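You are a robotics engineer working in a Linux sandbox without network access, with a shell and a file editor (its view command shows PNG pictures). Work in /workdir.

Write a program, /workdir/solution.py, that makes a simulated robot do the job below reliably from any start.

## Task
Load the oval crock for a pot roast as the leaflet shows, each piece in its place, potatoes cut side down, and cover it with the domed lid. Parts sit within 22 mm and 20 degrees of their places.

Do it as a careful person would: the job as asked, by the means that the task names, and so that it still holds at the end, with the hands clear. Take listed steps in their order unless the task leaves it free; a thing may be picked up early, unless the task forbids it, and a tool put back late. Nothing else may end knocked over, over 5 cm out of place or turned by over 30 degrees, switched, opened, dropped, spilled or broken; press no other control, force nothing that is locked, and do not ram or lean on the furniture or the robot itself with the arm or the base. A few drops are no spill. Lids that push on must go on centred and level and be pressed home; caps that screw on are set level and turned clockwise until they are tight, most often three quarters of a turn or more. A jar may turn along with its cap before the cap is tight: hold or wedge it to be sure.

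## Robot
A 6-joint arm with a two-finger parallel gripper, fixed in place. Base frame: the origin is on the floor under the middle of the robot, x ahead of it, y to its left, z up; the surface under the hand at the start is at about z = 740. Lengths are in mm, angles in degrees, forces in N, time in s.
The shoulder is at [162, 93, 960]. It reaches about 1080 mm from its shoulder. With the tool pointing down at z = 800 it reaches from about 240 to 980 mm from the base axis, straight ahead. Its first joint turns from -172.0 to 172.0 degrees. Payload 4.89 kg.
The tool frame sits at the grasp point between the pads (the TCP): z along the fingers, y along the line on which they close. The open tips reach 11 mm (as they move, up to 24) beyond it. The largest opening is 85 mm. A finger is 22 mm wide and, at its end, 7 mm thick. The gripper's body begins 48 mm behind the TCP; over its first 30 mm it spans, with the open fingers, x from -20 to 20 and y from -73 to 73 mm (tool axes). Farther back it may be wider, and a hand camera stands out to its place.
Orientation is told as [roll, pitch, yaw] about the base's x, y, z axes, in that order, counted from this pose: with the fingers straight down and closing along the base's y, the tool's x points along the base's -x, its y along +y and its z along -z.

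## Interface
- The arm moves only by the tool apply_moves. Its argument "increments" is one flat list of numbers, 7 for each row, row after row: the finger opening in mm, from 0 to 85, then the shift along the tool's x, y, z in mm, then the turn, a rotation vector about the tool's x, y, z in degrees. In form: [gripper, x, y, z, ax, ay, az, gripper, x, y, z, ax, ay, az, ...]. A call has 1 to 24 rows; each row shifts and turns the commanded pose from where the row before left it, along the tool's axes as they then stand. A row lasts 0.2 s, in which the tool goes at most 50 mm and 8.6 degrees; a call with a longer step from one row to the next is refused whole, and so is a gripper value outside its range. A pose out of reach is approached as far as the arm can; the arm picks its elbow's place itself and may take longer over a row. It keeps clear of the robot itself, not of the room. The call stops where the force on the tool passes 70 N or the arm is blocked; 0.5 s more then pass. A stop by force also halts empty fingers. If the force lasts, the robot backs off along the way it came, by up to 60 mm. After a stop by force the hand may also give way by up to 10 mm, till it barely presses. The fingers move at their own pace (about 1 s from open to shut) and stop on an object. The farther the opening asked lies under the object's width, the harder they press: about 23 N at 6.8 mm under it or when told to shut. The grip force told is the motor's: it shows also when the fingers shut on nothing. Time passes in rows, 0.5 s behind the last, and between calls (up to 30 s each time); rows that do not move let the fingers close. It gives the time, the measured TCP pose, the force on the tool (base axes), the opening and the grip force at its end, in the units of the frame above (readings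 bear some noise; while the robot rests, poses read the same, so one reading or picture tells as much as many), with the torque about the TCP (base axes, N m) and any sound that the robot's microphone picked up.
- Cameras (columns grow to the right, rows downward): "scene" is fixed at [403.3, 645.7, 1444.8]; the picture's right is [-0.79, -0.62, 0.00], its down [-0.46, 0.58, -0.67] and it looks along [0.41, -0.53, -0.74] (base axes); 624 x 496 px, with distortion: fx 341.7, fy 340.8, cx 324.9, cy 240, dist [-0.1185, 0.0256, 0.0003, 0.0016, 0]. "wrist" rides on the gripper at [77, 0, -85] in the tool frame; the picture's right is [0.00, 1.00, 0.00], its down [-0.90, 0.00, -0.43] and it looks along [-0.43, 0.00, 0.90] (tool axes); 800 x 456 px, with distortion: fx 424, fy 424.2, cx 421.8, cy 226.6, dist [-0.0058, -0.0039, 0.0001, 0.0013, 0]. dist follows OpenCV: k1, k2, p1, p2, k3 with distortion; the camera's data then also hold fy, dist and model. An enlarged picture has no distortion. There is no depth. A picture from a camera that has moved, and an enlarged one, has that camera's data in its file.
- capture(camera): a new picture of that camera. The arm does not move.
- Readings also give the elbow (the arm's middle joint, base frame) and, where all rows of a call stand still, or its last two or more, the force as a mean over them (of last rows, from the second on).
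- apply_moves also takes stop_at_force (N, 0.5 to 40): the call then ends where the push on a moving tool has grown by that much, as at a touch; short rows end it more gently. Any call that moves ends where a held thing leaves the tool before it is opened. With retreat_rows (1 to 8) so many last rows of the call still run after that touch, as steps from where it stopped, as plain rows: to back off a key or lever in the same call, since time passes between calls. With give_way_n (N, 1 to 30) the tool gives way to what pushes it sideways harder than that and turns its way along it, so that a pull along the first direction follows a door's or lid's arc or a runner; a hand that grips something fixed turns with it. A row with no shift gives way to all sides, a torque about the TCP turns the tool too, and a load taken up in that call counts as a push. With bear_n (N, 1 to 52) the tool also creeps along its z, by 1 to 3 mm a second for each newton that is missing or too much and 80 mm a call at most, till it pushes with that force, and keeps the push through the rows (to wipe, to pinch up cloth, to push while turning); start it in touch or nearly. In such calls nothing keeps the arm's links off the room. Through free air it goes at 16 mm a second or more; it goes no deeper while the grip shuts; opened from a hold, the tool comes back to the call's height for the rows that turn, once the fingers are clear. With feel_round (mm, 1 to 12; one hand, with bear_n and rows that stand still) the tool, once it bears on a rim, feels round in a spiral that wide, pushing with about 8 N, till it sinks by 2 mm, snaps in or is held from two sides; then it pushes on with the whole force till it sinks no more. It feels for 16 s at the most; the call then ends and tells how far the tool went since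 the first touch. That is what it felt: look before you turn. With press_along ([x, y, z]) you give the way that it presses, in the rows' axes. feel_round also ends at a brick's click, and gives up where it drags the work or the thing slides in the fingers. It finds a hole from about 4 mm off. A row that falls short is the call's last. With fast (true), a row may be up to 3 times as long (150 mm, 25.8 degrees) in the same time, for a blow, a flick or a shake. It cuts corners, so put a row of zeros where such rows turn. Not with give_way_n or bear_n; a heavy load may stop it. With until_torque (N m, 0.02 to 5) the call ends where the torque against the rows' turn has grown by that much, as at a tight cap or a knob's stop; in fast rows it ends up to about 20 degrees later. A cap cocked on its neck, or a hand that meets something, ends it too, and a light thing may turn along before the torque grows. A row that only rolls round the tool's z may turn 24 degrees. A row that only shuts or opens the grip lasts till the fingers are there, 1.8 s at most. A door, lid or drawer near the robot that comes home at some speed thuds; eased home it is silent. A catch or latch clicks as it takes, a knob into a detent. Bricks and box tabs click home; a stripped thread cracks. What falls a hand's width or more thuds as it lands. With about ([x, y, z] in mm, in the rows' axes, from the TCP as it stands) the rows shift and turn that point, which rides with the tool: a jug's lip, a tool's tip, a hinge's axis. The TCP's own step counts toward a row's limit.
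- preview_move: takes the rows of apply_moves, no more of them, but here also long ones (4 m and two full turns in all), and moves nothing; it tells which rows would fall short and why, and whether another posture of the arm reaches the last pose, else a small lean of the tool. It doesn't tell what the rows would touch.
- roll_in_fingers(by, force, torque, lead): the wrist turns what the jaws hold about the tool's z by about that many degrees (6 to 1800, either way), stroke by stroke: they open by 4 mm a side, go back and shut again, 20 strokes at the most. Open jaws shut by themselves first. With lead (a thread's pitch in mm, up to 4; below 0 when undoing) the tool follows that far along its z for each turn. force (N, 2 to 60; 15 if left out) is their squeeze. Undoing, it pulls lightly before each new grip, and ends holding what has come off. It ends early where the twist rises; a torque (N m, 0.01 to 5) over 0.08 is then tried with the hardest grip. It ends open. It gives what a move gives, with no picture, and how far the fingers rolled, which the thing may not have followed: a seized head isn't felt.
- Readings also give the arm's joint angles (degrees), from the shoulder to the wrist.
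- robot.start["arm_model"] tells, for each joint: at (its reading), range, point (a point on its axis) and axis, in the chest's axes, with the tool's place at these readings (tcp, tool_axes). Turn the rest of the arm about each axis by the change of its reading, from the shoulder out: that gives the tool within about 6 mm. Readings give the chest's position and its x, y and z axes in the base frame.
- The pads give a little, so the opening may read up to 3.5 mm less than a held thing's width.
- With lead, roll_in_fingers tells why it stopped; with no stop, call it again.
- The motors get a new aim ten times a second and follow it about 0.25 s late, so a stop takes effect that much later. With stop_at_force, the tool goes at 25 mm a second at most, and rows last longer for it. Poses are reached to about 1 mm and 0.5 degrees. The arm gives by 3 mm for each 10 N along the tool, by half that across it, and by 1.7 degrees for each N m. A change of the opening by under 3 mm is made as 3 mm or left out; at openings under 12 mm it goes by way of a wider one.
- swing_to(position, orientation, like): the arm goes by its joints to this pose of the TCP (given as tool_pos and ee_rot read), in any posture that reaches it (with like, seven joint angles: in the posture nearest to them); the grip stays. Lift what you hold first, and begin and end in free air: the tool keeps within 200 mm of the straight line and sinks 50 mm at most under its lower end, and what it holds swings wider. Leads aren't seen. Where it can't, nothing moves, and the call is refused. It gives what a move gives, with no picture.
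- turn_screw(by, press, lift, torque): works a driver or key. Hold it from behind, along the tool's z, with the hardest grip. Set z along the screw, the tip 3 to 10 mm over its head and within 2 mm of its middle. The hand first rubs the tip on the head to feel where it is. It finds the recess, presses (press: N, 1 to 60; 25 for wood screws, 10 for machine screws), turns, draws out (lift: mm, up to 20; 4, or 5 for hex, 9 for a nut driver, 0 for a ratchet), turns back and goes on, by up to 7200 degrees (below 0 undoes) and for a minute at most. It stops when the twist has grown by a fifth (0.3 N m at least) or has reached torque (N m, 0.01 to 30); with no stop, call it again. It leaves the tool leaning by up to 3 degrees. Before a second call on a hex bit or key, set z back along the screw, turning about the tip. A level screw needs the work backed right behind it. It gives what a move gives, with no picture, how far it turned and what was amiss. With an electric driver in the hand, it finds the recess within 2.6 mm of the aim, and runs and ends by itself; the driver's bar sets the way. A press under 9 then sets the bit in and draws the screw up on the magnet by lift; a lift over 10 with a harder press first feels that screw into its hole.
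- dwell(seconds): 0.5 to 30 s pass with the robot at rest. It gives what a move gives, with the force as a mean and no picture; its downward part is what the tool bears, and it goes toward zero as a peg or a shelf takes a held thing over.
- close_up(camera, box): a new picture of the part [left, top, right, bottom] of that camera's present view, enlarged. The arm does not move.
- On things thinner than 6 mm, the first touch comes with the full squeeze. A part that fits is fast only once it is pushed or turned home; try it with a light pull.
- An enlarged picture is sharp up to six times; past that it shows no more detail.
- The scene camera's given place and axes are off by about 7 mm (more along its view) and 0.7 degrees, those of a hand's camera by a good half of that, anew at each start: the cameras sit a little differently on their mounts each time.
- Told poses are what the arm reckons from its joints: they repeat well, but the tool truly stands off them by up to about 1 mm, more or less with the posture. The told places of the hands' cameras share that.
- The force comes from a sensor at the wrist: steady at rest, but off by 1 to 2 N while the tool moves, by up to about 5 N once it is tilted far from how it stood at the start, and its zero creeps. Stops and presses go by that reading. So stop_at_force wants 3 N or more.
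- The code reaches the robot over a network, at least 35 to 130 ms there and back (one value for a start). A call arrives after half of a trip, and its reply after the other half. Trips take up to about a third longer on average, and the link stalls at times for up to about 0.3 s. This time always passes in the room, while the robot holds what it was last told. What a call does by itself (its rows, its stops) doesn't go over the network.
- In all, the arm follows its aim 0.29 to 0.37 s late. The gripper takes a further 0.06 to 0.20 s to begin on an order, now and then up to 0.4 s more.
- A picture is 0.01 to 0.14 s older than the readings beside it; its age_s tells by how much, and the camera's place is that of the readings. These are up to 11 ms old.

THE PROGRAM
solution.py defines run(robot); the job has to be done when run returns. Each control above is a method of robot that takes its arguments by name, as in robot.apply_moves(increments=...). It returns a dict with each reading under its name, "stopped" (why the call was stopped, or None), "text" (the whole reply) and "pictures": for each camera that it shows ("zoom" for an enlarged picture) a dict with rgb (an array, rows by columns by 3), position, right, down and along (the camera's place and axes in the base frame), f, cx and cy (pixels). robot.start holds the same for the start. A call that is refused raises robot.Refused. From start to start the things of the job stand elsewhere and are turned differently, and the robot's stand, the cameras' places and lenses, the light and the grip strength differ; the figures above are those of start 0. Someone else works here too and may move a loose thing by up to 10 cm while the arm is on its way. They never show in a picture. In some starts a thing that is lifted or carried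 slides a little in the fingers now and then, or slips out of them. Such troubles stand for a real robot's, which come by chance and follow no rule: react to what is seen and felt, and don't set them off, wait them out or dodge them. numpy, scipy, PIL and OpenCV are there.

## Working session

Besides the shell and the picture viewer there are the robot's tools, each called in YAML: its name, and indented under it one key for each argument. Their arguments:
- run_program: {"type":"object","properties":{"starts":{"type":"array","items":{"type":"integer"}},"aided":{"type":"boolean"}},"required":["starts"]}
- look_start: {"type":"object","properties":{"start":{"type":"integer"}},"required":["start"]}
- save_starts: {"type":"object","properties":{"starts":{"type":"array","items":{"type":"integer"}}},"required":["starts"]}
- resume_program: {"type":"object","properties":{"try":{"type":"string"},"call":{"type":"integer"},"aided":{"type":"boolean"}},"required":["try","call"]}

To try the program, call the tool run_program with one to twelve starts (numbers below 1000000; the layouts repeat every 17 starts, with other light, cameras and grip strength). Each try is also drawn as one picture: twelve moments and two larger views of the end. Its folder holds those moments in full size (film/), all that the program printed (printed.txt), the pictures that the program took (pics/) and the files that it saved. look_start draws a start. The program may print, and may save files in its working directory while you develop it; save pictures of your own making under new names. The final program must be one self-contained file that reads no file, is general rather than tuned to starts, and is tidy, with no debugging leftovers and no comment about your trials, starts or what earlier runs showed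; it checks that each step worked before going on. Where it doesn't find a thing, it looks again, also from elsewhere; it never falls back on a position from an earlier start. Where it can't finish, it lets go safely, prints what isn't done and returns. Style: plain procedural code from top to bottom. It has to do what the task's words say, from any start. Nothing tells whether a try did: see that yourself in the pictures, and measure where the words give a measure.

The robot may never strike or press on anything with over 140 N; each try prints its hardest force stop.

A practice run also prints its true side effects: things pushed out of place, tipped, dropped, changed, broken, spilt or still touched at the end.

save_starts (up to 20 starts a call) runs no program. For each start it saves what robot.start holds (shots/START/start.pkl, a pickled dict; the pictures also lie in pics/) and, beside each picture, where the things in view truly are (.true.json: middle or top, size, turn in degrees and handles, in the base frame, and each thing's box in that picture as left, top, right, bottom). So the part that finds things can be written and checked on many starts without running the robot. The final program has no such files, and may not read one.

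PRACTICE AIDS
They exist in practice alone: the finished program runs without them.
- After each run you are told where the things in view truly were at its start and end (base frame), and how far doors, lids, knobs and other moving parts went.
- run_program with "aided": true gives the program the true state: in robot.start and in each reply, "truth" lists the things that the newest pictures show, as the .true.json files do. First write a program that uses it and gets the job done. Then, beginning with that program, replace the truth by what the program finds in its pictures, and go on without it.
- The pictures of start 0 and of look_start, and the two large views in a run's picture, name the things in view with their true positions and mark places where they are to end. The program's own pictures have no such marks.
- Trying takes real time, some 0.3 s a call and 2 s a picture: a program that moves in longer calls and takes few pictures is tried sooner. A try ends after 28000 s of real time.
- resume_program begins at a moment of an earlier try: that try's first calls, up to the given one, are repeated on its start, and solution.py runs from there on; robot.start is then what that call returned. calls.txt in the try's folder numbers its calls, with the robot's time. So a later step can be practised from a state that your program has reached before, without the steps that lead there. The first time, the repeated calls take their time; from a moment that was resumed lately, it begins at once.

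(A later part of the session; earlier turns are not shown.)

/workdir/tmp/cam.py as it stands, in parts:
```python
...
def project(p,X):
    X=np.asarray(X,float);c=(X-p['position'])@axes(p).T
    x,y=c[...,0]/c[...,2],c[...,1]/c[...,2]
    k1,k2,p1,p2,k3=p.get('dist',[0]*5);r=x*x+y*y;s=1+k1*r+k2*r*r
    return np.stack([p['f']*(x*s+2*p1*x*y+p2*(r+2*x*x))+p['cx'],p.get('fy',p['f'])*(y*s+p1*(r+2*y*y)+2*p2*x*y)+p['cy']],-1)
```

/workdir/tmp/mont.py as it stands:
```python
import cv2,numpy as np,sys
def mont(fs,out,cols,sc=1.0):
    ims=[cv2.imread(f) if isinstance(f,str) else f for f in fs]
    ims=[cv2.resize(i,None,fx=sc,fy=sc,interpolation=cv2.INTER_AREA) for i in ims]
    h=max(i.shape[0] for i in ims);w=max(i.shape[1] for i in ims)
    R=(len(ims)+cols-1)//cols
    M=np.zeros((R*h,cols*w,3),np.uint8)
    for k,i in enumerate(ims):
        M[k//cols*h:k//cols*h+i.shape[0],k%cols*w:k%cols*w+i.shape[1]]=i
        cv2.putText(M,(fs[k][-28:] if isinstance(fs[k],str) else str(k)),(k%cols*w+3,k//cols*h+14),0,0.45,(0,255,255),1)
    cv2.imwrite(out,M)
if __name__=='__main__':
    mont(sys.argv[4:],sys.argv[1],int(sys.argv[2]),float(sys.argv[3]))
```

View /workdir/tmp/a.png

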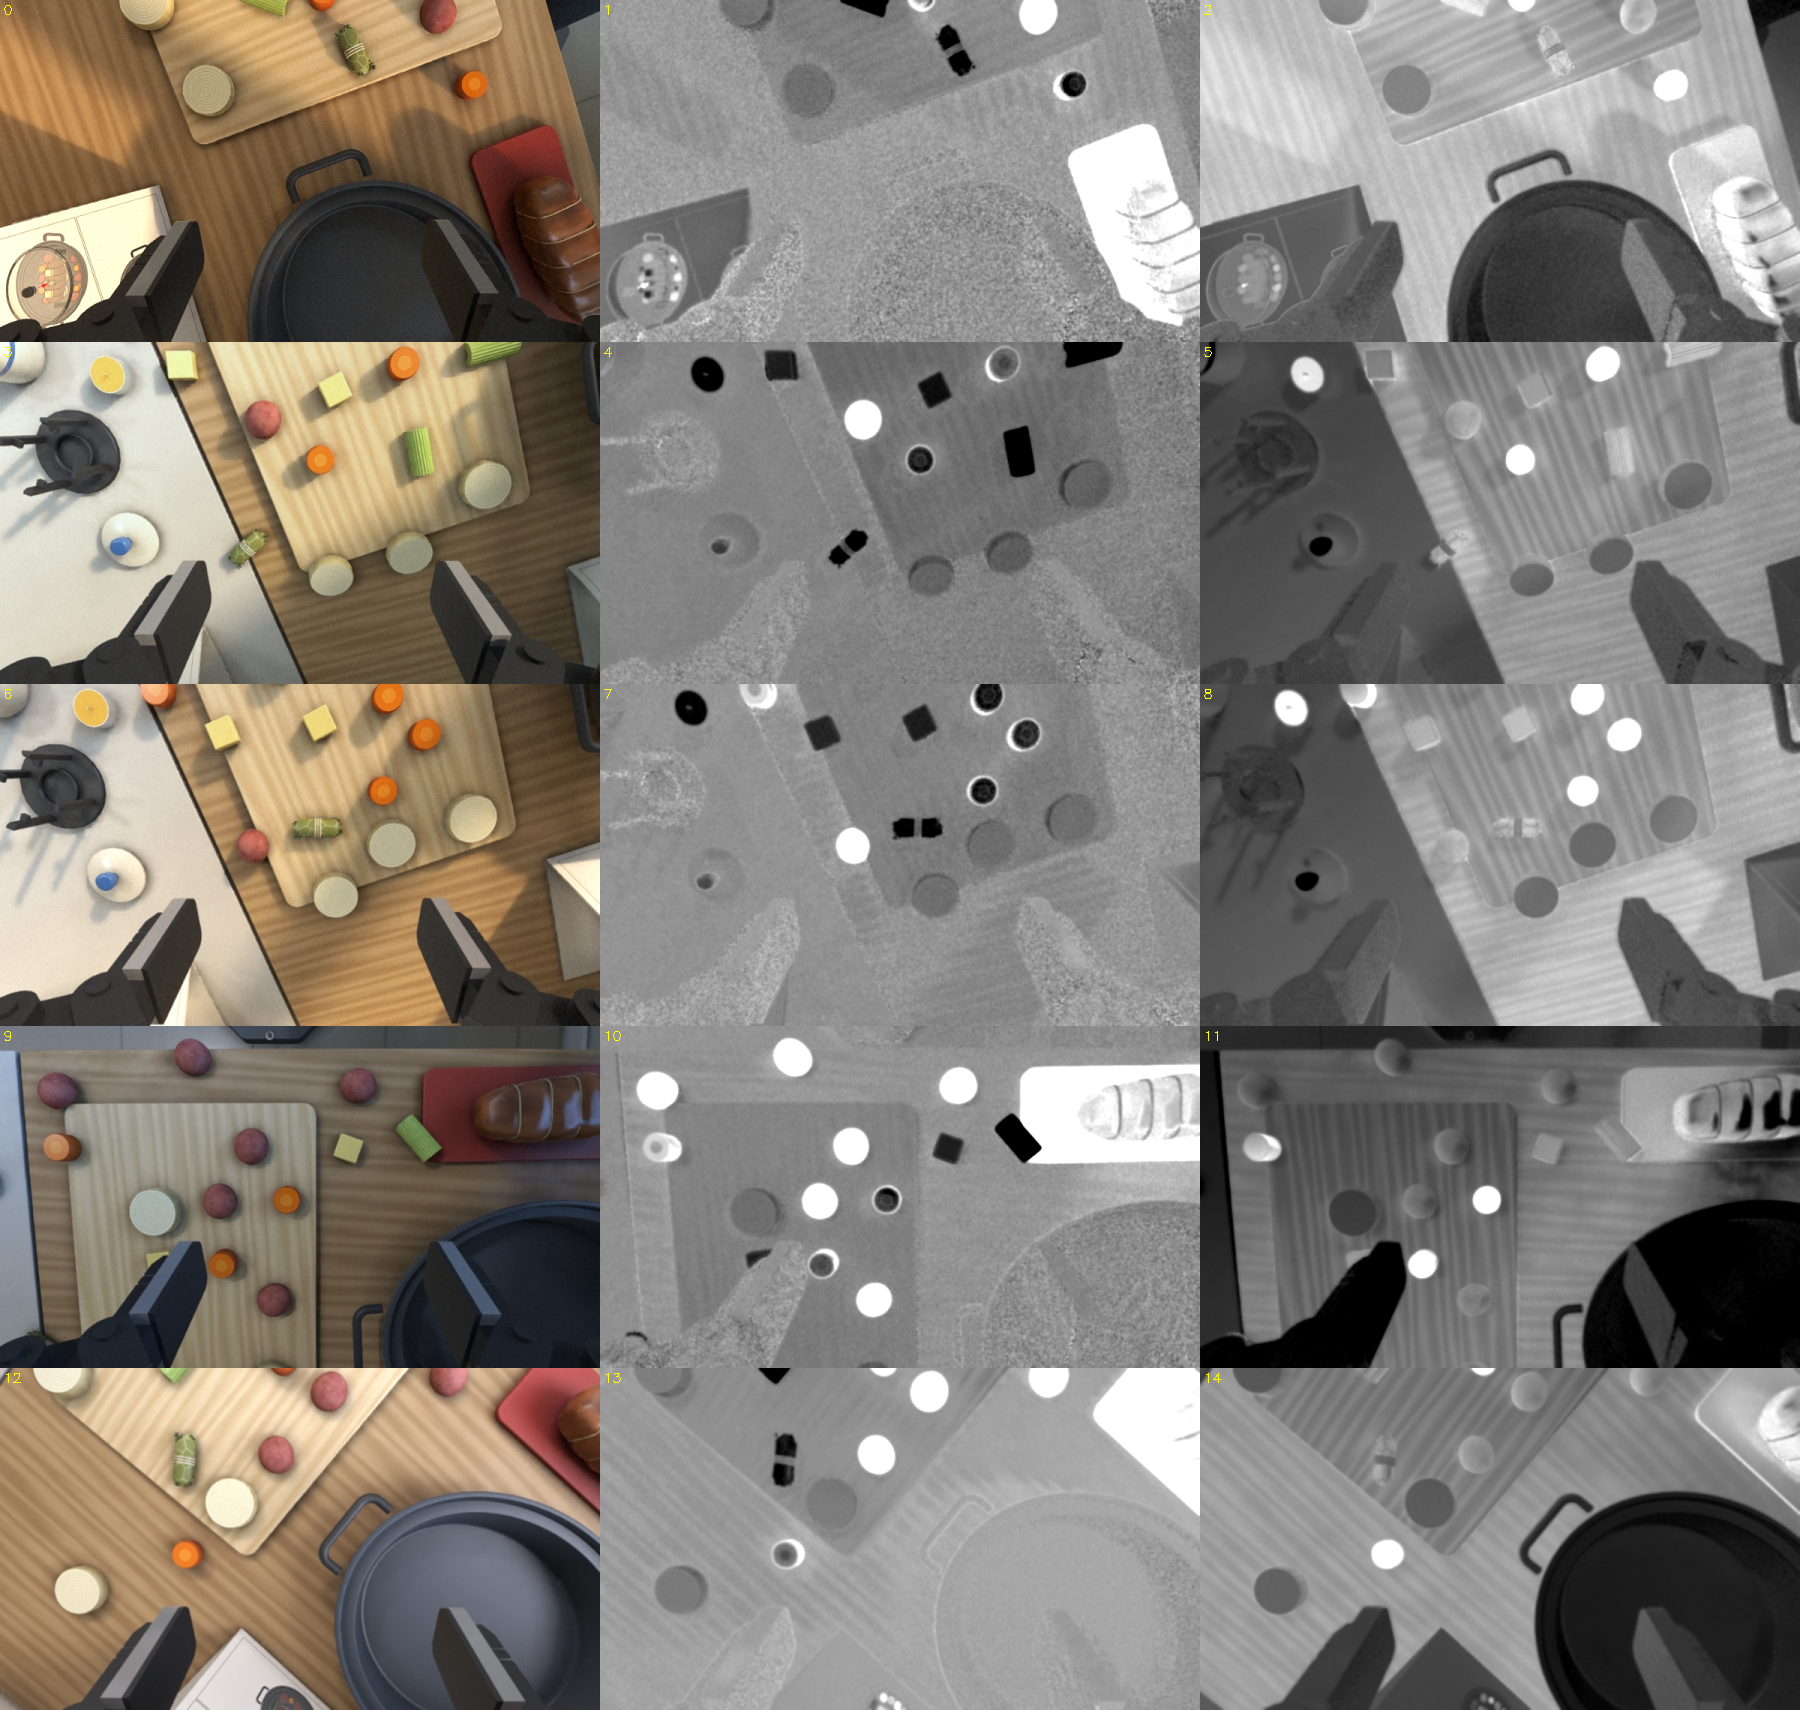

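```bash
cd /workdir; mkdir -p src
cat > src/a_head.py <<'E'
"""Load the oval crock for a pot roast as its leaflet shows, and cover it.

Things are found with the hand camera, by fitting the outline of each one's known shape to
several pictures. Grips and set-downs are chosen among many tool orientations, by the arm's
reach and by the room that the hand has over a height map of the table.
Lengths are in mm and angles in degrees. A pose is [x, y, z, roll, pitch, yaw].
"""
import cv2
import numpy as np
from scipy import ndimage
from scipy.spatial import ConvexHull
from scipy.spatial.transform import Rotation

TABLE = 740.0
FLOOR = TABLE + 6                      # the crock's floor
UP = np.array([0.0, 0.0, 1.0])


# ---------------------------------------------------------------- geometry

def unit(v):
    return v / np.maximum(np.linalg.norm(v, axis=-1, keepdims=True), 1e-9)


def turn(vector):
    return Rotation.from_rotvec(vector, degrees=True).as_matrix()


def heading(axes):
    return np.degrees(np.arctan2(axes[..., 1, 0], axes[..., 0, 0]))


def angle_of(cosine):
    return np.degrees(np.arccos(np.clip(cosine, -1, 1)))


def wrap(angle, period=360):
    return (angle + period / 2) % period - period / 2


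def lathe(profile, longer=0.0, count=32):
    """Points of a round or oval body, from the (radius, height) pairs of its profile."""
    a = np.linspace(0, 2 * np.pi, count, endpoint=False)
    return np.vstack([np.c_[(r + longer) * np.cos(a), r * np.sin(a), np.full(count, z)] for r, z in profile])


def slab(length, width, heights, corner=0.5):
    """Points of a rectangle with round corners, at each of the heights."""
    a = np.radians(np.arange(7.5, 360, 15))
    x = np.sign(np.cos(a)) * (length / 2 - corner) + corner * np.cos(a)
    y = np.sign(np.sin(a)) * (width / 2 - corner) + corner * np.sin(a)
    return np.vstack([np.c_[x, y, np.full(len(a), z)] for z in heights])


def loaf(stations, width, height, power=1.0):
    """Points of a body along x, from (x, relative size) pairs; a power under 1 makes it squarer."""
    a = np.linspace(0, 2 * np.pi, 24, endpoint=False)
    y, z = (np.sign(c) * np.abs(c) ** power / 2 for c in (np.cos(a), np.sin(a)))
    return np.vstack([np.c_[np.full(len(a), side * x), s * width * y, s * height * z]
                      for x, s in stations for side in (-1, 1)])


DOME = np.radians(np.arange(0, 91, 15))
ARCH = np.radians(np.arange(0, 181, 20))
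SHAPES = {
    "onion": lathe([(27.0, -8), (27.5, 0), (26.5, 8)]),
    "roast": loaf([(10, 1), (35, .97), (58, .88), (76, .72), (86, .48), (90, .2)], 67, 58, .8),
    "potato": lathe(np.c_[20.5 * np.cos(DOME), 23 * np.sin(DOME) - 11.5]),
    "carrot": lathe([(15.5, -10), (15.5, 10)]),
    "celery": np.array([[x, 13 * np.cos(a), 16 * np.sin(a) - 8] for x in (-26.5, 26.5) for a in ARCH]),
    "herbs": loaf([(20, 1), (29, .6)], 22, 20),
    "butter": slab(27, 27, (-7, 7)),
    "lid": lathe([(138.5, -43.5), (138.5, -36), (105, -16), (60, -1), (20, 4)], 27.5, 64),
    "knob": lathe([(20, -7), (20, 5), (17, 8)]),
    "crock": lathe([(122, -36), (149, 30), (149, 36)], 27.5, 64),
    "board": slab(390, 300, (-5, 5), 15),
    "tray": slab(280, 110, (-5, 5), 15),
    "leaflet": np.array([[x, y + .55 * z, z] for x in (-215, 215) for y in (0, 3) for z in (0, 265)]),
}
# The edges that the camera sees best, where these are not the shape's own outline.
OUTLINES = {
    "onion": lathe([(26.5, 8)]),
    "lid": lathe([(138.5, -43.5), (138.5, -38)], 27.5, 64),
    "board": slab(390, 300, (5,), 15),
    "leaflet": np.array([[x, .55 * z, z] for x in (-215, 215) for z in (0, 130)]),
}
# Mixes of the channels (red, warm, light) in which a thing stands out from what lies round it.
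MIXES = {
    "onion": [(-1.5, -1, .3)],
    "roast": [(-.6, 0, 0), (.3, .5, 0)],
    "potato": [(.6, 0, 0)],
    "carrot": [(.3, .4, 0)],
    "celery": [(-.6, 0, 0)],
    "herbs": [(-.9, 0, 0)],
    "butter": [(-1.2, 0, 0)],
    "lid": [(0, -1, 0), (0, 0, .3)],
    "knob": [(0, -.5, -.15)],
    "crock": [(0, -.5, -.15)],
    "board": [(-1, -.7, .25)],
    "tray": [(.5, 0, 0)],
    "leaflet": [(0, -.7, .2)],
}


def new_thing(kind, centre, yaw=0.0):
    return {"kind": kind, "centre": np.array(centre, float), "axes": turn(yaw * UP), "views": [], "quality": 0.0}


def points_of(thing, shapes=SHAPES):
    return thing["centre"] + shapes.get(thing["kind"], SHAPES[thing["kind"]]) @ thing["axes"].T


def half_height(kind):
    return -SHAPES[kind][:, 2].min()


# ---------------------------------------------------------------- the hand

CAMERA = np.array([77.0, 0.0, -85.0])  # in the tool's frame


def tip_reach(gap):
    """How far the fingertips stand beyond the TCP at this opening."""
    return np.sqrt(57.5 ** 2 - (gap / 2 - 5.5) ** 2) - 33.3


def bar(a, b, radius, half_width, spacing):
    """Surface points of a finger link between two (y, z) points of the tool's frame."""
    line = np.linspace(a, b, int(np.linalg.norm(np.subtract(b, a)) / spacing) + 2)
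    across = np.linspace(-half_width, half_width, int(2 * half_width / spacing) + 2)
    side = radius * unit(line[-1] - line[0])[::-1] * (1, -1)
    ends = radius * unit(line[-1] - line[0])
    rim = np.vstack([line + side, line - side, line[0] - ends, line[-1] + ends])
    return np.array([[x, y, z] for x in across for y, z in rim])


def finger_parts(gap):
    """The convex parts of both fingers, each as points in the tool's frame; the pads come first."""
    face, tip = gap / 2, tip_reach(gap)
    joint = np.array([face + 7.7, tip - 44.5])
    heel = joint + (18, -6.5)
    swing = np.radians(40) - np.arcsin((face - 5.5) / 57.5)
    knuckle = np.array([30.6 + 32 * np.cos(swing - .19), -83.7 + 32 * np.sin(swing - .19)])
    pad = np.array([[x, face + y, tip - z] for x in (-11, -4, 4, 11) for y in (0, 7) for z in (0, 5, 11, 19, 28, 37)])
    parts = [pad, bar((face + 6, tip - 14), joint + (6, 4), 4, 8, 8), bar(joint, heel, 6, 13, 9),
             bar((13.2, -77.7), joint, 6, 19.5, 13), bar(heel, knuckle, 6, 14, 13)]
    return [part * (1, side, 1) for part in parts for side in (1, -1)]


BODY = np.vstack([
    slab(30, 60, (-64,), 10), lathe([(38, -100), (38, -140), (45, -185)], count=16),
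    [[x, y, z] for x in (-62, -45) for y in (-15, 0, 15) for z in (-80, -120)],
    np.array([[x, y, z] for x in (-17, 0, 17) for y in (-17, 0, 17) for z in (2, -30)]) @ turn([0, -25.5, 0]).T + CAMERA])
E
cat > src/b_see.py <<'E'


# ---------------------------------------------------------------- pictures

def camera_of(view):
    """The camera's true place and axes (as rows), by what is known of its mount."""
    mount = view["mount"]
    return view["position"] + mount[:3] @ view["axes"], turn(mount[3:]).T @ view["axes"]


def project(view, points):
    """Pixels of points in the base frame; those behind or far beside the camera land outside."""
    position, axes = camera_of(view)
    local = (points - position) @ axes.T
    depth = np.maximum(local[..., 2], 1)
    x, y = np.clip(local[..., 0] / depth, -1.6, 1.6), np.clip(local[..., 1] / depth, -1.6, 1.6)
    k1, k2, p1, p2, k3 = view["dist"]
    r = x * x + y * y
    scale = 1 + r * (k1 + r * (k2 + r * k3))
    return np.stack([view["f"] * (x * scale + 2 * p1 * x * y + p2 * (r + 2 * x * x)) + view["cx"],
                     view["fy"] * (y * scale + p1 * (r + 2 * y * y) + 2 * p2 * x * y) + view["cy"]], -1)


def cover(view, mask, points, value):
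    cv2.fillConvexPoly(mask, cv2.convexHull(np.round(project(view, points)).astype(np.int32)), value)


def make_view(picture, pose, gap, mount):
    """A picture as channels (red, warm, light), with a mask of where the fingers do not hide it.

    Wood, greys, sun and shade differ in "warm" and "light" alone, so "red" shows just the food.
    """
    view = {key: np.array(picture[key], float) for key in ("position", "f", "fy", "cx", "cy", "dist")}
    view["axes"] = unit(np.array([picture["right"], picture["down"], picture["along"]], float))
    view["mount"] = mount
    r, g, b = cv2.split(np.log(cv2.GaussianBlur(picture["rgb"].astype(np.float32), (0, 0), 1.0) + 8))
    view["channels"] = cv2.merge([(r - g) - .66 * (g - b), .5 * (r - g) + .75 * (g - b), (r + g + b) / 3])
    free = np.ones(r.shape, np.uint8)
    for part in finger_parts(gap):
        cover(view, free, pose[:3] + part @ tool_axes(pose[3:]).T, 0)
    view["free"] = cv2.erode(free, np.ones((15, 15), np.uint8) if mount.any() else np.ones((35, 35), np.uint8))
    return view


def sample(image, pixels):
    pixels = pixels.astype(np.float32)
    return cv2.remap(image, pixels[..., 0], pixels[..., 1], cv2.INTER_LINEAR, borderValue=0)


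def edge_points(thing, view, span):
    """Seek the thing's outline in a view, up to `span` to either side of where it is expected.

    Gives, for each visible outline point: the point, its outward normal, how far out the edge
    lies from it, and the edge's strength from 0 to 1.
    """
    eye, axes = camera_of(view)
    corners = points_of(thing, OUTLINES)
    corners = corners[(corners - eye) @ axes[2] > 30]
    if len(corners) < 3:
        return np.zeros((0, 3)), np.zeros((0, 3)), np.zeros(0), np.zeros(0)
    local = (corners - eye) @ axes.T
    ring = corners[cv2.convexHull((500 * local[:, :2] / local[:, 2:]).astype(np.float32), returnPoints=False)[:, 0]]
    sides = np.roll(ring, -1, 0) - ring
    lengths = np.linalg.norm(np.cross(sides, unit(ring - eye)), axis=1) + 1e-6
    ends = np.cumsum(lengths)
    count = int(np.clip(ends[-1] / 4, 40, 200))
    at = (np.arange(count) + .5) * ends[-1] / count
    side = np.searchsorted(ends, at)
    points = ring[side] + sides[side] * (1 - (ends[side] - at) / lengths[side])[:, None]
    normals = unit(np.cross(sides[side], points - eye))
    normals *= np.sign(((points - ring.mean(0)) * normals).sum(1))[:, None]

    step = max(np.linalg.norm(points - eye, axis=1).min() / view["f"], span / 12, .4)
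    offsets = step * np.arange(-int(span / step) - 3, int(span / step) + 4)
    pixels = project(view, points[:, None] + offsets[:, None] * normals[:, None])
    seen = sample(view["free"], pixels)[:, np.abs(offsets) < 3.5 * step].all(1)
    profile = sample(view["channels"], pixels) @ np.transpose(MIXES[thing["kind"]])
    drop = (profile[:, :-4] + profile[:, 1:-3] - profile[:, 3:-1] - profile[:, 4:]).max(2) / 2
    drop *= ndimage.minimum_filter1d(sample(view["free"], pixels), 5, axis=1)[:, 2:-2]
    offsets = offsets[2:-2]
    best = 1 + (drop * np.exp(-.4 * (offsets / span) ** 2))[:, 1:-1].argmax(1)
    before, peak, after = (drop[np.arange(count), best + i] for i in (-1, 0, 1))
    shift = offsets[best] + step * np.clip(.5 * (after - before) / np.maximum(2 * peak - before - after, 1e-6), -1, 1)
    strength = np.clip((peak - .03) / .05, 0, 1)
    return points[seen], normals[seen], shift[seen], strength[seen]


def equations(thing, view, span):
    """Weighted linear equations for a small shift and turn of the thing, and of the camera."""
    points, normals, shift, strength = edge_points(thing, view, span)
    eye, axes = camera_of(view)
    noise = .5 + np.linalg.norm(points - eye, axis=1) / 300
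    weight = np.sqrt(strength / (1 + (shift / (.35 * span)) ** 2)) / noise / 2
    of_thing = np.c_[normals, np.radians(np.cross(points - thing["centre"], normals))]
    of_camera = -np.c_[normals @ axes.T, np.radians(np.cross(points - eye, normals)) @ axes.T]
    return of_thing * weight[:, None], of_camera * weight[:, None], shift * weight


def nudge(thing, change):
    thing["centre"] = thing["centre"] + change[:3]
    thing["axes"] = turn(change[3:]) @ thing["axes"]


def support(thing, view):
    """How many outline points the view shows, and the share of them that lie on an edge."""
    points, _, shift, strength = edge_points(thing, view, 5)
    slack = 1.5 + np.linalg.norm(thing["centre"] - view["position"]) / 400
    return len(points), float((strength * (np.abs(shift) < slack)).sum() / max(len(points), 1))


# How far a fit may stray: x, y, z and the turns about them.
FLAT = np.array([30, 30, .05, .02, .02, 20])
FREE = np.array([20, 20, 8, 12, 12, 25])


def fit(thing, views, freedom, spans=(12, 9, 6, 4, 3, 3)):
    """A copy of the thing, moved so that its outline meets the edges in the views."""
    thing, moved = dict(thing), np.zeros(6)
    for span in spans:
        matrix, vector = np.diag(freedom ** -2.0), -moved * freedom ** -2.0
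        for view in views:
            rows, _, shift = equations(thing, view, span)
            matrix, vector = matrix + rows.T @ rows, vector + rows.T @ shift
        change = np.linalg.solve(matrix, vector)
        nudge(thing, change)
        moved += change
    counts, shares = np.reshape([support(thing, view) for view in views], (-1, 2)).T
    thing["quality"] = float(counts @ shares / max(counts.sum(), 30))
    thing["views"] = [view for view, count, share in zip(views, counts, shares) if count >= 15 and share > .4]
    return thing


def calibrate(things, mount):
    """Find how the camera sits on its mount, so that all views of each thing agree."""
    for span in (9, 7, 5, 4, 3, 3):
        hold = np.array([3, 3, 3, .4, .4, .4]) ** -2.0
        matrix, vector, parts = np.diag(hold), -mount * hold, []
        for thing in things:
            rows, camera, shift = map(np.concatenate, zip(*[equations(thing, view, span) for view in thing["views"]]))
            freedom = FREE if thing["kind"] in COLOURS else FLAT
            own = np.linalg.solve(rows.T @ rows + np.diag(freedom ** -2.0), rows.T @ np.c_[camera, shift])
            rest = camera.T @ (np.c_[camera, shift] - rows @ own)
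            matrix, vector = matrix + rest[:, :6], vector + rest[:, 6]
            parts.append(own)
        change = np.linalg.solve(matrix, vector)
        mount += change
        for thing, own in zip(things, parts):
            nudge(thing, own[:, 6] - own[:, :6] @ change)


# ---------------------------------------------------------------- finding things

def top_view(views, points):
    """The channels at a grid of points, averaged over the views, and where any view shows them."""
    total, weights = np.zeros(points.shape, np.float32), np.zeros(points.shape[:2], np.float32)
    for view in views:
        pixels = project(view, points)
        down = np.maximum(unit(view["position"] - points)[..., 2], 0)
        weight = (ndimage.uniform_filter(sample(view["free"], pixels).astype(np.float32), 7) ** 8
                  * sample(view["free"], pixels) * down ** 8).astype(np.float32)
        total += weight[..., None] * sample(view["channels"], pixels)
        weights += weight
    return total / np.maximum(weights, 1e-9)[..., None], weights > 1e-4


def grid_round(centre, reach, cell, height):
    x, y = np.meshgrid(*(np.arange(c - reach, c + reach, cell) for c in centre[:2]))
    return np.dstack([x, y, np.full(x.shape, height)])


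def find_large(kind, views, centre, reach, yaws, cell=6.0):
    """Slide a large thing's outline over the table, and fit it from where it matches best."""
    corners = OUTLINES.get(kind, SHAPES[kind])
    level = corners[:, 2].min() if kind == "leaflet" else corners[:, 2].max()
    corners = corners[corners[:, 2] == level] if kind != "leaflet" else corners
    size = int(np.abs(corners[:, :2]).max() * 1.3 / cell) + 5
    grid = grid_round(centre, reach + size * cell, cell, centre[2] + level)
    slopes = np.zeros(grid.shape[:2] + (2,), np.float32)
    shown = np.zeros(grid.shape[:2], np.float32)
    for view in views:
        channels, seen = top_view([view], grid)
        mix = ndimage.gaussian_filter(channels @ np.float32(MIXES[kind][0]), 1)
        slope = np.dstack(np.gradient(mix)[::-1])
        seen = ndimage.binary_erosion(seen, iterations=2)
        slopes += seen[..., None] * slope / (np.linalg.norm(slope, axis=2, keepdims=True) + .02)
        shown += seen
    slopes /= np.maximum(shown, 1)[..., None]
    starts = []
    for yaw in yaws:
        inside = np.zeros((2 * size + 1, 2 * size + 1), np.float32)
        cv2.fillConvexPoly(inside, cv2.convexHull(np.int32((corners @ turn(yaw * UP).T)[:, :2] / cell + size + .5)), 1)
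        pattern = np.dstack(np.gradient(ndimage.gaussian_filter(inside, 1))[::-1])
        match = cv2.matchTemplate(slopes, pattern, cv2.TM_CCORR)
        row, column = np.unravel_index(match.argmax(), match.shape)
        starts.append((-match.max(), yaw, *grid[row + size, column + size, :2]))
    fits = [fit(new_thing(kind, [x, y, centre[2]], yaw), views, FLAT, (16, 12, 9, 6, 4, 4))
            for _, yaw, x, y in sorted(starts)[:3]]
    return max(fits, key=lambda thing: thing["quality"])


# For each small piece: the range of its (red, warm) colour, and the radii of a disc
# that it mostly fills and of a ring that passes round it.
COLOURS = {
    "onion": ((-.17, -.02), (-.1, .5), 20, 35),
    "potato": ((.25, .66), (-.1, .62), 14, 28),
    "carrot": ((-.4, .45), (.55, 2), 11, 24),
    "celery": ((-.8, -.2), (0, .75), 17, 36),
    "herbs": ((-.45, -.1), (0, .75), 17, 37),
    "butter": ((-.38, -.12), (.1, .7), 10, 27),
}


def spots(kind, grid, channels, seen):
    """Places in a top view that have the piece's colour and stand out on nearly all sides."""
    reds, warms, inner, outer = COLOURS[kind]
    cell = grid[0, 1, 0] - grid[0, 0, 0]
    disc = cv2.getStructuringElement(cv2.MORPH_ELLIPSE, (2 * int(inner / cell) + 1,) * 2).astype(np.float32)
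    inside = cv2.filter2D(channels, -1, disc / disc.sum())
    mix = np.float32(MIXES[kind][0])
    around = ndimage.gaussian_filter(channels @ mix, 2.5 / cell)
    steps = [inside @ mix - np.roll(around, np.int32(np.round(outer / cell * np.array([np.sin(a), np.cos(a)]))), (0, 1))
             for a in np.radians(np.arange(0, 360, 30))]
    steps = np.abs(steps) if kind == "potato" else np.array(steps)
    score = np.sort(steps, axis=0)[3:8].mean(0) * ndimage.binary_erosion(seen, disc)
    score *= (reds[0] < inside[..., 0]) & (inside[..., 0] < reds[1]) & (warms[0] < inside[..., 1]) & (inside[..., 1] < warms[1])
    score = ndimage.gaussian_filter(score, 2 / cell)
    peaks = (score == ndimage.maximum_filter(score, int(30 / cell))) & (score > .05)
    return grid[peaks][np.argsort(-score[peaks])]
E
cat > src/c_arm.py <<'E'


# ---------------------------------------------------------------- the arm

SHOULDER = np.array([60.0, 0.0, 960.0])  # on the first joint's axis
STRETCH = 812.0                          # the most from shoulder to wrist


def tool_axes(angles):
    return Rotation.from_euler("xyz", angles, degrees=True).as_matrix() * (-1, 1, -1)


def posture(position, axes):
    """For tool poses: the wrist's (outward, upward) place from the shoulder, and joints 1, 5 and 6."""
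    x, z = axes[..., 0], axes[..., 2]
    hub = position - 242 * z - SHOULDER
    swing = np.arctan2(hub[..., 1], hub[..., 0]) - np.arcsin(134 / np.maximum(np.hypot(hub[..., 0], hub[..., 1]), 135))
    side = np.stack([-np.sin(swing), np.cos(swing), 0 * swing], -1)
    link = unit(np.cross(side, z))
    wrist = hub + 100 * link
    outward = wrist[..., 0] * np.cos(swing) + wrist[..., 1] * np.sin(swing)
    roll = np.arctan2((x * np.cross(z, link)).sum(-1), (x * link).sum(-1))
    return outward, wrist[..., 2], np.degrees(swing), angle_of((side * z).sum(-1)), np.degrees(roll)
E
cat > tmp/lib.py <<'E'
import glob,pickle,sys,time,os
src=''.join(open(f).read() for f in sorted(glob.glob('/workdir/src/*.py')))
exec(compile(src,'sol','exec'))
np.set_printoptions(precision=1,suppress=True,linewidth=170)
sys.path.insert(0,'/workdir/tmp')
from mont import mont
def load(s,mount=None):
    T,o=pickle.load(open(glob.glob(f'/workdir/runs/00[789]_start{s}/survey.pkl')[0],'rb'))
    mount=np.zeros(6) if mount is None else mount
    vs=[make_view(p,p['pose'],85,mount) for p in o]
    for v,p in zip(vs,o): v['rgb']=p['rgb']
    return T,vs,mount
STARTS=[0,1,2,3,4,5,6,7,8,9,10,11,13,16]
def draw(v,things,span=5):
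    im=np.clip(v['rgb'][:,:,::-1]*1.2,0,255).astype(np.uint8)
    c,_=cv2.findContours(v['free'],cv2.RETR_LIST,cv2.CHAIN_APPROX_NONE);cv2.drawContours(im,c,-1,(255,0,0),1)
    for t in things:
        P,N,sh,st=edge_points(t,v,span)
        for q,s_,w in zip(project(v,P),sh,st):
            cv2.circle(im,(int(round(q[0])),int(round(q[1]))),1,(0,255,0) if abs(s_)<2 and w>.5 else (0,0,255),-1)
    return im
E
cat > tmp/t1.py <<'E'
exec(open('/workdir/tmp/lib.py').read())
ex=pickle.load(open('tmp/extra_truth.pkl','rb'))
out={}
for s in STARTS:
    t0=time.time()
    T,vs,mount=load(s)
    c=find_large('crock',vs[:3],[650,0,776],600,np.arange(0,180,10))
    e0=c['centre']-T[0]['centre'];q0=c['quality']
    c=fit(c,vs,FLAT)
    yaw=wrap(heading(c['axes'])-90-np.degrees(np.arctan2(c['centre'][1],c['centre'][0])),180)+90+np.degrees(np.arctan2(c['centre'][1],c['centre'][0]))
    U=turn(yaw*UP)[:,0];V=np.cross(U,UP);C=c['centre']*[1,1,0]
    b=find_large('board',vs,C-400*U-70*V+745*UP,120,yaw-90+np.arange(-12,13,4))
    tr=find_large('tray',vs,C-250*V+745*UP,140,yaw+np.arange(-20,21,5))
    lf=find_large('leaflet',vs,C+230*V+740*UP,120,yaw+180+np.arange(-16,17,4))
    ld=find_large('lid',vs,C+400*U-80*V+783.5*UP,160,np.arange(0,180,10))
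    ro=find_large('roast',vs,tr['centre']+34*UP,10,heading(tr['axes'])+np.arange(-5,6,5),3.) if 0 else fit(new_thing('roast',tr['centre']+34*UP,heading(tr['axes'])),vs,FLAT)
    th=[]
    for t in T[3:]+ex[s]:
        k=t['name'].split()[0].replace('herb','herbs')
        p=np.array(t['centre']);p[2]=756
        th.append(max([fit(new_thing(k,p,y),vs[3:],FREE) for y in ((0,) if k in('onion','potato','carrot') else (0,30,60) if k=='butter' else (0,45,90,135))],key=lambda t:t['quality']))
    E0=np.array([a['centre']-t['centre'] for a,t in zip(th,T[3:])])
    calibrate([t for t in th+[c,b,tr] if len(t['views'])>1],mount)
    th=[fit(t,vs[3:],FREE) for t in th];c,b,tr,lf,ld,ro=[fit(t,vs,FLAT) for t in (c,b,tr,lf,ld,ro)]
    E=np.array([a['centre']-t['centre'] for a,t in zip(th,T[3:])])
    te=np.array([angle_of(a['axes'][2,2])-t['tilt'] for a,t in zip(th,T[3:])])
    print(s,'crock',e0[:2],'%.2f'%q0,(c['centre']-T[0]['centre'])[:2],'%.1f'%wrap(heading(c['axes'])-T[0]['yaw'],180),'roast',(ro['centre']-T[1]['centre'])[:2],'%.1f'%wrap(heading(ro['axes'])-T[1]['yaw'],180),'lid',(ld['centre']-T[2]['centre'])[:2],'%.1f'%wrap(heading(ld['axes'])-T[2]['yaw']-90,180),'q',np.array([t['quality'] for t in (c,b,tr,lf,ld,ro)]).round(2).tolist())
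    print('   mount',mount,'before',E0.mean(0),'after',E.mean(0),'max',abs(E).max(0),'tilt',np.sqrt((te**2).mean()).round(1),abs(te).max().round(0),'minq %.2f'%min(t['quality'] for t in th),'nv',min(len(t['views']) for t in th),'%.1fs'%(time.time()-t0))
    out[s]=(mount,[{k:v for k,v in t.items() if k!='views'} for t in th+[c,b,tr,lf,ld,ro]])
pickle.dump(out,open('tmp/fits.pkl','wb'))
E
python3 tmp/t1.py
```

```text
0 crock [ 2.8 -5.3] 0.59 [-0.  -1.1] -0.1 roast [-0.4 -1.9] -0.0 lid [0.5 1.5] -0.6 q [0.86, 0.96, 0.94, 0.69, 0.94, 0.79]
   mount [-0.2  1.2 -7.7  0.1  0.6  0.4] before [-2.3 -0.2 -1. ] after [-0.3 -0.3  2.5] max [1.6 2.6 5.3] tilt 6.4 19.0 minq 0.72 nv 2 2.9s
1 crock [-6.1 -3.9] 0.48 [ 0.1 -0.9] -0.3 roast [-0.8 -0.9] 0.8 lid [ 0.5 -0.1] -1.7 q [0.79, 0.84, 0.89, 0.66, 0.99, 0.82]
   mount [-1.5  2.4 -2.9  0.  -0.  -0.1] before [-0.1  0.7 -1. ] after [0.  0.4 2.4] max [1.3 2.5 5. ] tilt 7.6 20.0 minq 0.67 nv 2 2.9s
2 crock [-0.8  5.9] 0.57 [-0.1 -0.4] -0.2 roast [-1.1 -1.1] -0.7 lid [-1.   0.4] -0.4 q [0.85, 0.91, 0.9, 0.7, 0.96, 0.78]
   mount [-1.9  1.3 -3.5  0.1 -0.4 -0.2] before [ 0.7 -0.4 -4.4] after [-0.8 -0.7  2.3] max [1.9 1.4 4.5] tilt 6.2 16.0 minq 0.76 nv 2 2.8s
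3 crock [12.2 -1.7] 0.74 [ 1.6 -1.3] -0.1 roast [ 1.3 -2.4] 0.7 lid [1.6 0.5] 1.6 q [0.78, 0.87, 0.97, 0.63, 0.88, 0.77]
   mount [ 2.7 -1.  -5.3  0.2 -0.1 -0.1] before [ 0.5 -1.9 -4.7] after [ 0.3 -0.7  1.7] max [1.5 2.2 3.8] tilt 5.2 8.0 minq 0.83 nv 2 2.8s
4 crock [ 5.2 -1.4] 0.64 [-0.1 -0.8] 0.3 roast [-0.5 -2. ] 0.6 lid [-0.4  0.3] -1.1 q [0.84, 0.95, 0.89, 0.65, 0.92, 0.8]
   mount [ 1.2 -2.3 -3.7 -0.1  0.   0.3] before [-1.1 -1.6  0.5] after [-0.3 -0.2  4.1] max [1.3 1.8 8.6] tilt 6.0 13.0 minq 0.47 nv 2 2.8s
5 crock [-4.7  3.4] 0.96 [0.2 0.7] 0.1 roast [-0.9 -0.5] -0.1 lid [1.6 1.2] -0.5 q [0.94, 0.96, 0.92, 0.66, 0.99, 0.88]
   mount [-1.4  0.9 -4.  -0.2 -0.   0. ] before [ 0.3  2.  -1.5] after [-0.4  0.7  3.1] max [1.4 1.5 4.4] tilt 6.6 16.0 minq 0.80 nv 2 2.8s
6 crock [2.  3.8] 0.63 [-0.1 -0.4] 0.2 roast [-0.5 -0.5] 0.0 lid [0.1 1.4] -0.9 q [0.89, 0.89, 0.87, 0.66, 0.96, 0.85]
   mount [-0.4 -2.4  1.1 -0.2 -0.4 -0.3] before [0.6 0.8 0.9] after [-0.3  0.7  2.9] max [1.3 1.5 4.4] tilt 6.2 12.0 minq 0.70 nv 2 2.8s
7 crock [-0.1 -4.3] 0.52 [-0.2 -2.1] -0.1 roast [-0.3 -2.1] 0.0 lid [ 0.6 -1.4] -0.8 q [0.81, 0.94, 0.93, 0.67, 0.96, 0.77]
   mount [-0.6  1.2 -4.7 -0.1  0.2  0. ] before [ 0.1 -0.4 -1.5] after [-0.1 -1.2  3.1] max [1.4 1.9 5.9] tilt 4.9 9.0 minq 0.95 nv 2 2.8s
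8 crock [-1.1  0.6] 0.83 [-1.2 -0.6] 0.2 roast [-1.5 -1. ] 1.5 lid [-1.1  1.1] 0.7 q [0.93, 0.94, 0.99, 0.55, 0.96, 0.77]
   mount [ 1.9 -3.8  6.2 -0.2 -0.3 -0.3] before [-1.5 -0.7  6.7] after [-1.2 -0.2  3.1] max [2.3 1.  5. ] tilt 8.4 20.0 minq 0.75 nv 1 2.9s
9 crock [ 2.2 -7.3] 0.67 [-0.2 -1. ] 1.3 roast [-0.6 -1.9] 0.3 lid [-0.2  0.8] -1.5 q [0.89, 0.88, 0.92, 0.73, 0.86, 0.81]
   mount [ 0.8  2.1 -3.2  0.   0.4  0.2] before [-2.3  0.1  3.8] after [-0.3 -0.1  3.3] max [1.4 2.8 7.2] tilt 5.2 9.0 minq 0.89 nv 1 2.8s
10 crock [-2.5 -9.1] 0.56 [ 1.2 -0.4] 0.0 roast [ 1.  -1.7] 0.6 lid [0.7 1. ] -0.0 q [0.82, 0.98, 0.86, 0.72, 0.99, 0.74]
   mount [ 0.6  3.2 -3.2 -0.4 -0.  -0. ] before [ 0.1  1.5 -1.9] after [ 1.1 -0.1  2.3] max [1.8 1.2 3.6] tilt 5.6 12.0 minq 0.90 nv 1 2.7s
11 crock [14.2  8.5] 0.57 [-0.5 -0. ] -0.1 roast [-0.6  0.3] 1.1 lid [-0.8  2.2] -0.2 q [0.82, 0.84, 0.84, 0.72, 0.71, 0.74]
   mount [ 0.3 -1.4  9.9  0.4 -0.1 -0.2] before [-1.2  0.6 10.6] after [-0.3  0.9  3.8] max [2.2 2.4 6.1] tilt 7.9 16.0 minq 0.57 nv 2 2.8s
13 crock [  2.6 -10.6] 0.47 [-0.3 -0.9] -0.1 roast [-1.1 -2.3] 0.4 lid [-0.4  0.9] -1.0 q [0.78, 0.86, 0.89, 0.66, 0.96, 0.78]
   mount [ 2.2  3.5 -3.9  0.1  0.4  0.1] before [-2.7  0.3 -0.6] after [-0.6 -0.3  1.8] max [2.3 1.4 4. ] tilt 5.9 10.0 minq 0.87 nv 2 2.8s
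16 crock [ 8.6 -5.2] 0.64 [ 0.2 -2.4] -0.2 roast [ 0.  -1.7] 0.9 lid [ 2.8 -1.8] 0.2 q [0.76, 0.88, 0.87, 0.62, 0.84, 0.82]
   mount [ 0.2 -0.7 -0.1  0.3  0.1 -0. ] before [ 0.  -1.5  1.5] after [ 0.4 -1.3  2.8] max [3.6 2.3 7.1] tilt 6.3 13.0 minq 0.64 nv 1 2.9s
```

```bash
cd /workdir && ls -la . src tmp runs && wc -l src/*.py
```

```text
.:
total 40
drwxr-xr-x  8 agent agent 4096 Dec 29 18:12 .
drwxr-xr-x 22 root  root  4096 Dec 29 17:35 ..
drwxr-xr-x  2 agent agent 4096 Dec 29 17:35 pics
drwxr-xr-x 21 agent agent 4096 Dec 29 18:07 runs
drwxr-xr-x 19 agent agent 4096 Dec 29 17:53 shots
-rw-r--r--  1 agent agent 3182 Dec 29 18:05 solution.py
drwxr-xr-x  2 agent agent 4096 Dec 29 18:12 src
drwxr-xr-x  3 agent agent 4096 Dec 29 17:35 start0
drwxr-xr-x  2 agent agent 4096 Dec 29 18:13 tmp

runs:
total 84
drwxr-xr-x 21 agent agent 4096 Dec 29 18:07 .
drwxr-xr-x  8 agent agent 4096 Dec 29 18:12 ..
drwxr-xr-x  3 agent agent 4096 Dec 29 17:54 002_start1
drwxr-xr-x  4 agent agent 4096 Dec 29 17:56 003_start0
drwxr-xr-x  4 agent agent 4096 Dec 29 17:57 004_start3
drwxr-xr-x  4 agent agent 4096 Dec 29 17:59 005_start0
drwxr-xr-x  4 agent agent 4096 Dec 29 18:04 006_start15
drwxr-xr-x  4 agent agent 4096 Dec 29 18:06 007_start16
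drwxr-xr-x  4 agent agent 4096 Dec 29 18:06 007_start5
drwxr-xr-x  4 agent agent 4096 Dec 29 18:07 008_start0
drwxr-xr-x  4 agent agent 4096 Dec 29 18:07 008_start1
drwxr-xr-x  4 agent agent 4096 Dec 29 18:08 008_start10
drwxr-xr-x  4 agent agent 4096 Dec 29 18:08 008_start11
drwxr-xr-x  4 agent agent 4096 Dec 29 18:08 008_start13
drwxr-xr-x  4 agent agent 4096 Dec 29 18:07 008_start2
drwxr-xr-x  4 agent agent 4096 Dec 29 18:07 008_start3
drwxr-xr-x  4 agent agent 4096 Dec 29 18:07 008_start4
drwxr-xr-x  4 agent agent 4096 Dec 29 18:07 008_start6
drwxr-xr-x  4 agent agent 4096 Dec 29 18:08 008_start7
drwxr-xr-x  4 agent agent 4096 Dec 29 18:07 008_start8
drwxr-xr-x  4 agent agent 4096 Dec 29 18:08 008_start9

src:
total 32
drwxr-xr-x 2 agent agent  4096 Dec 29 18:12 .
drwxr-xr-x 8 agent agent  4096 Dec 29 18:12 ..
-rw-r--r-- 1 agent agent  6337 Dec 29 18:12 a_head.py
-rw-r--r-- 1 agent agent 11765 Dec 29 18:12 b_see.py
-rw-r--r-- 1 agent agent  1050 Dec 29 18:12 c_arm.py

tmp:
total 11604
drwxr-xr-x 2 agent agent    4096 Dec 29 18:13 .
drwxr-xr-x 8 agent agent    4096 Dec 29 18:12 ..
-rw-r--r-- 1 agent agent 3903641 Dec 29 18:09 a.png
-rw-r--r-- 1 agent agent    2303 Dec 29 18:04 base0.py
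-rw-r--r-- 1 agent agent     689 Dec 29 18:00 cam.py
-rw-r--r-- 1 agent agent    5187 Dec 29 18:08 extra_truth.pkl
-rw-r--r-- 1 agent agent   63766 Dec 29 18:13 fits.pkl
-rw-r--r-- 1 agent agent    1016 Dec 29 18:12 lib.py
-rw-r--r-- 1 agent agent     684 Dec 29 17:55 mont.py
-rw-r--r-- 1 agent agent 4270468 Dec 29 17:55 s1.png
-rw-r--r-- 1 agent agent 3596787 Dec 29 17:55 s2.png
-rw-r--r-- 1 agent agent    2453 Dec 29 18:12 t1.py
  153 src/a_head.py
  228 src/b_see.py
   23 src/c_arm.py
  404 total
```

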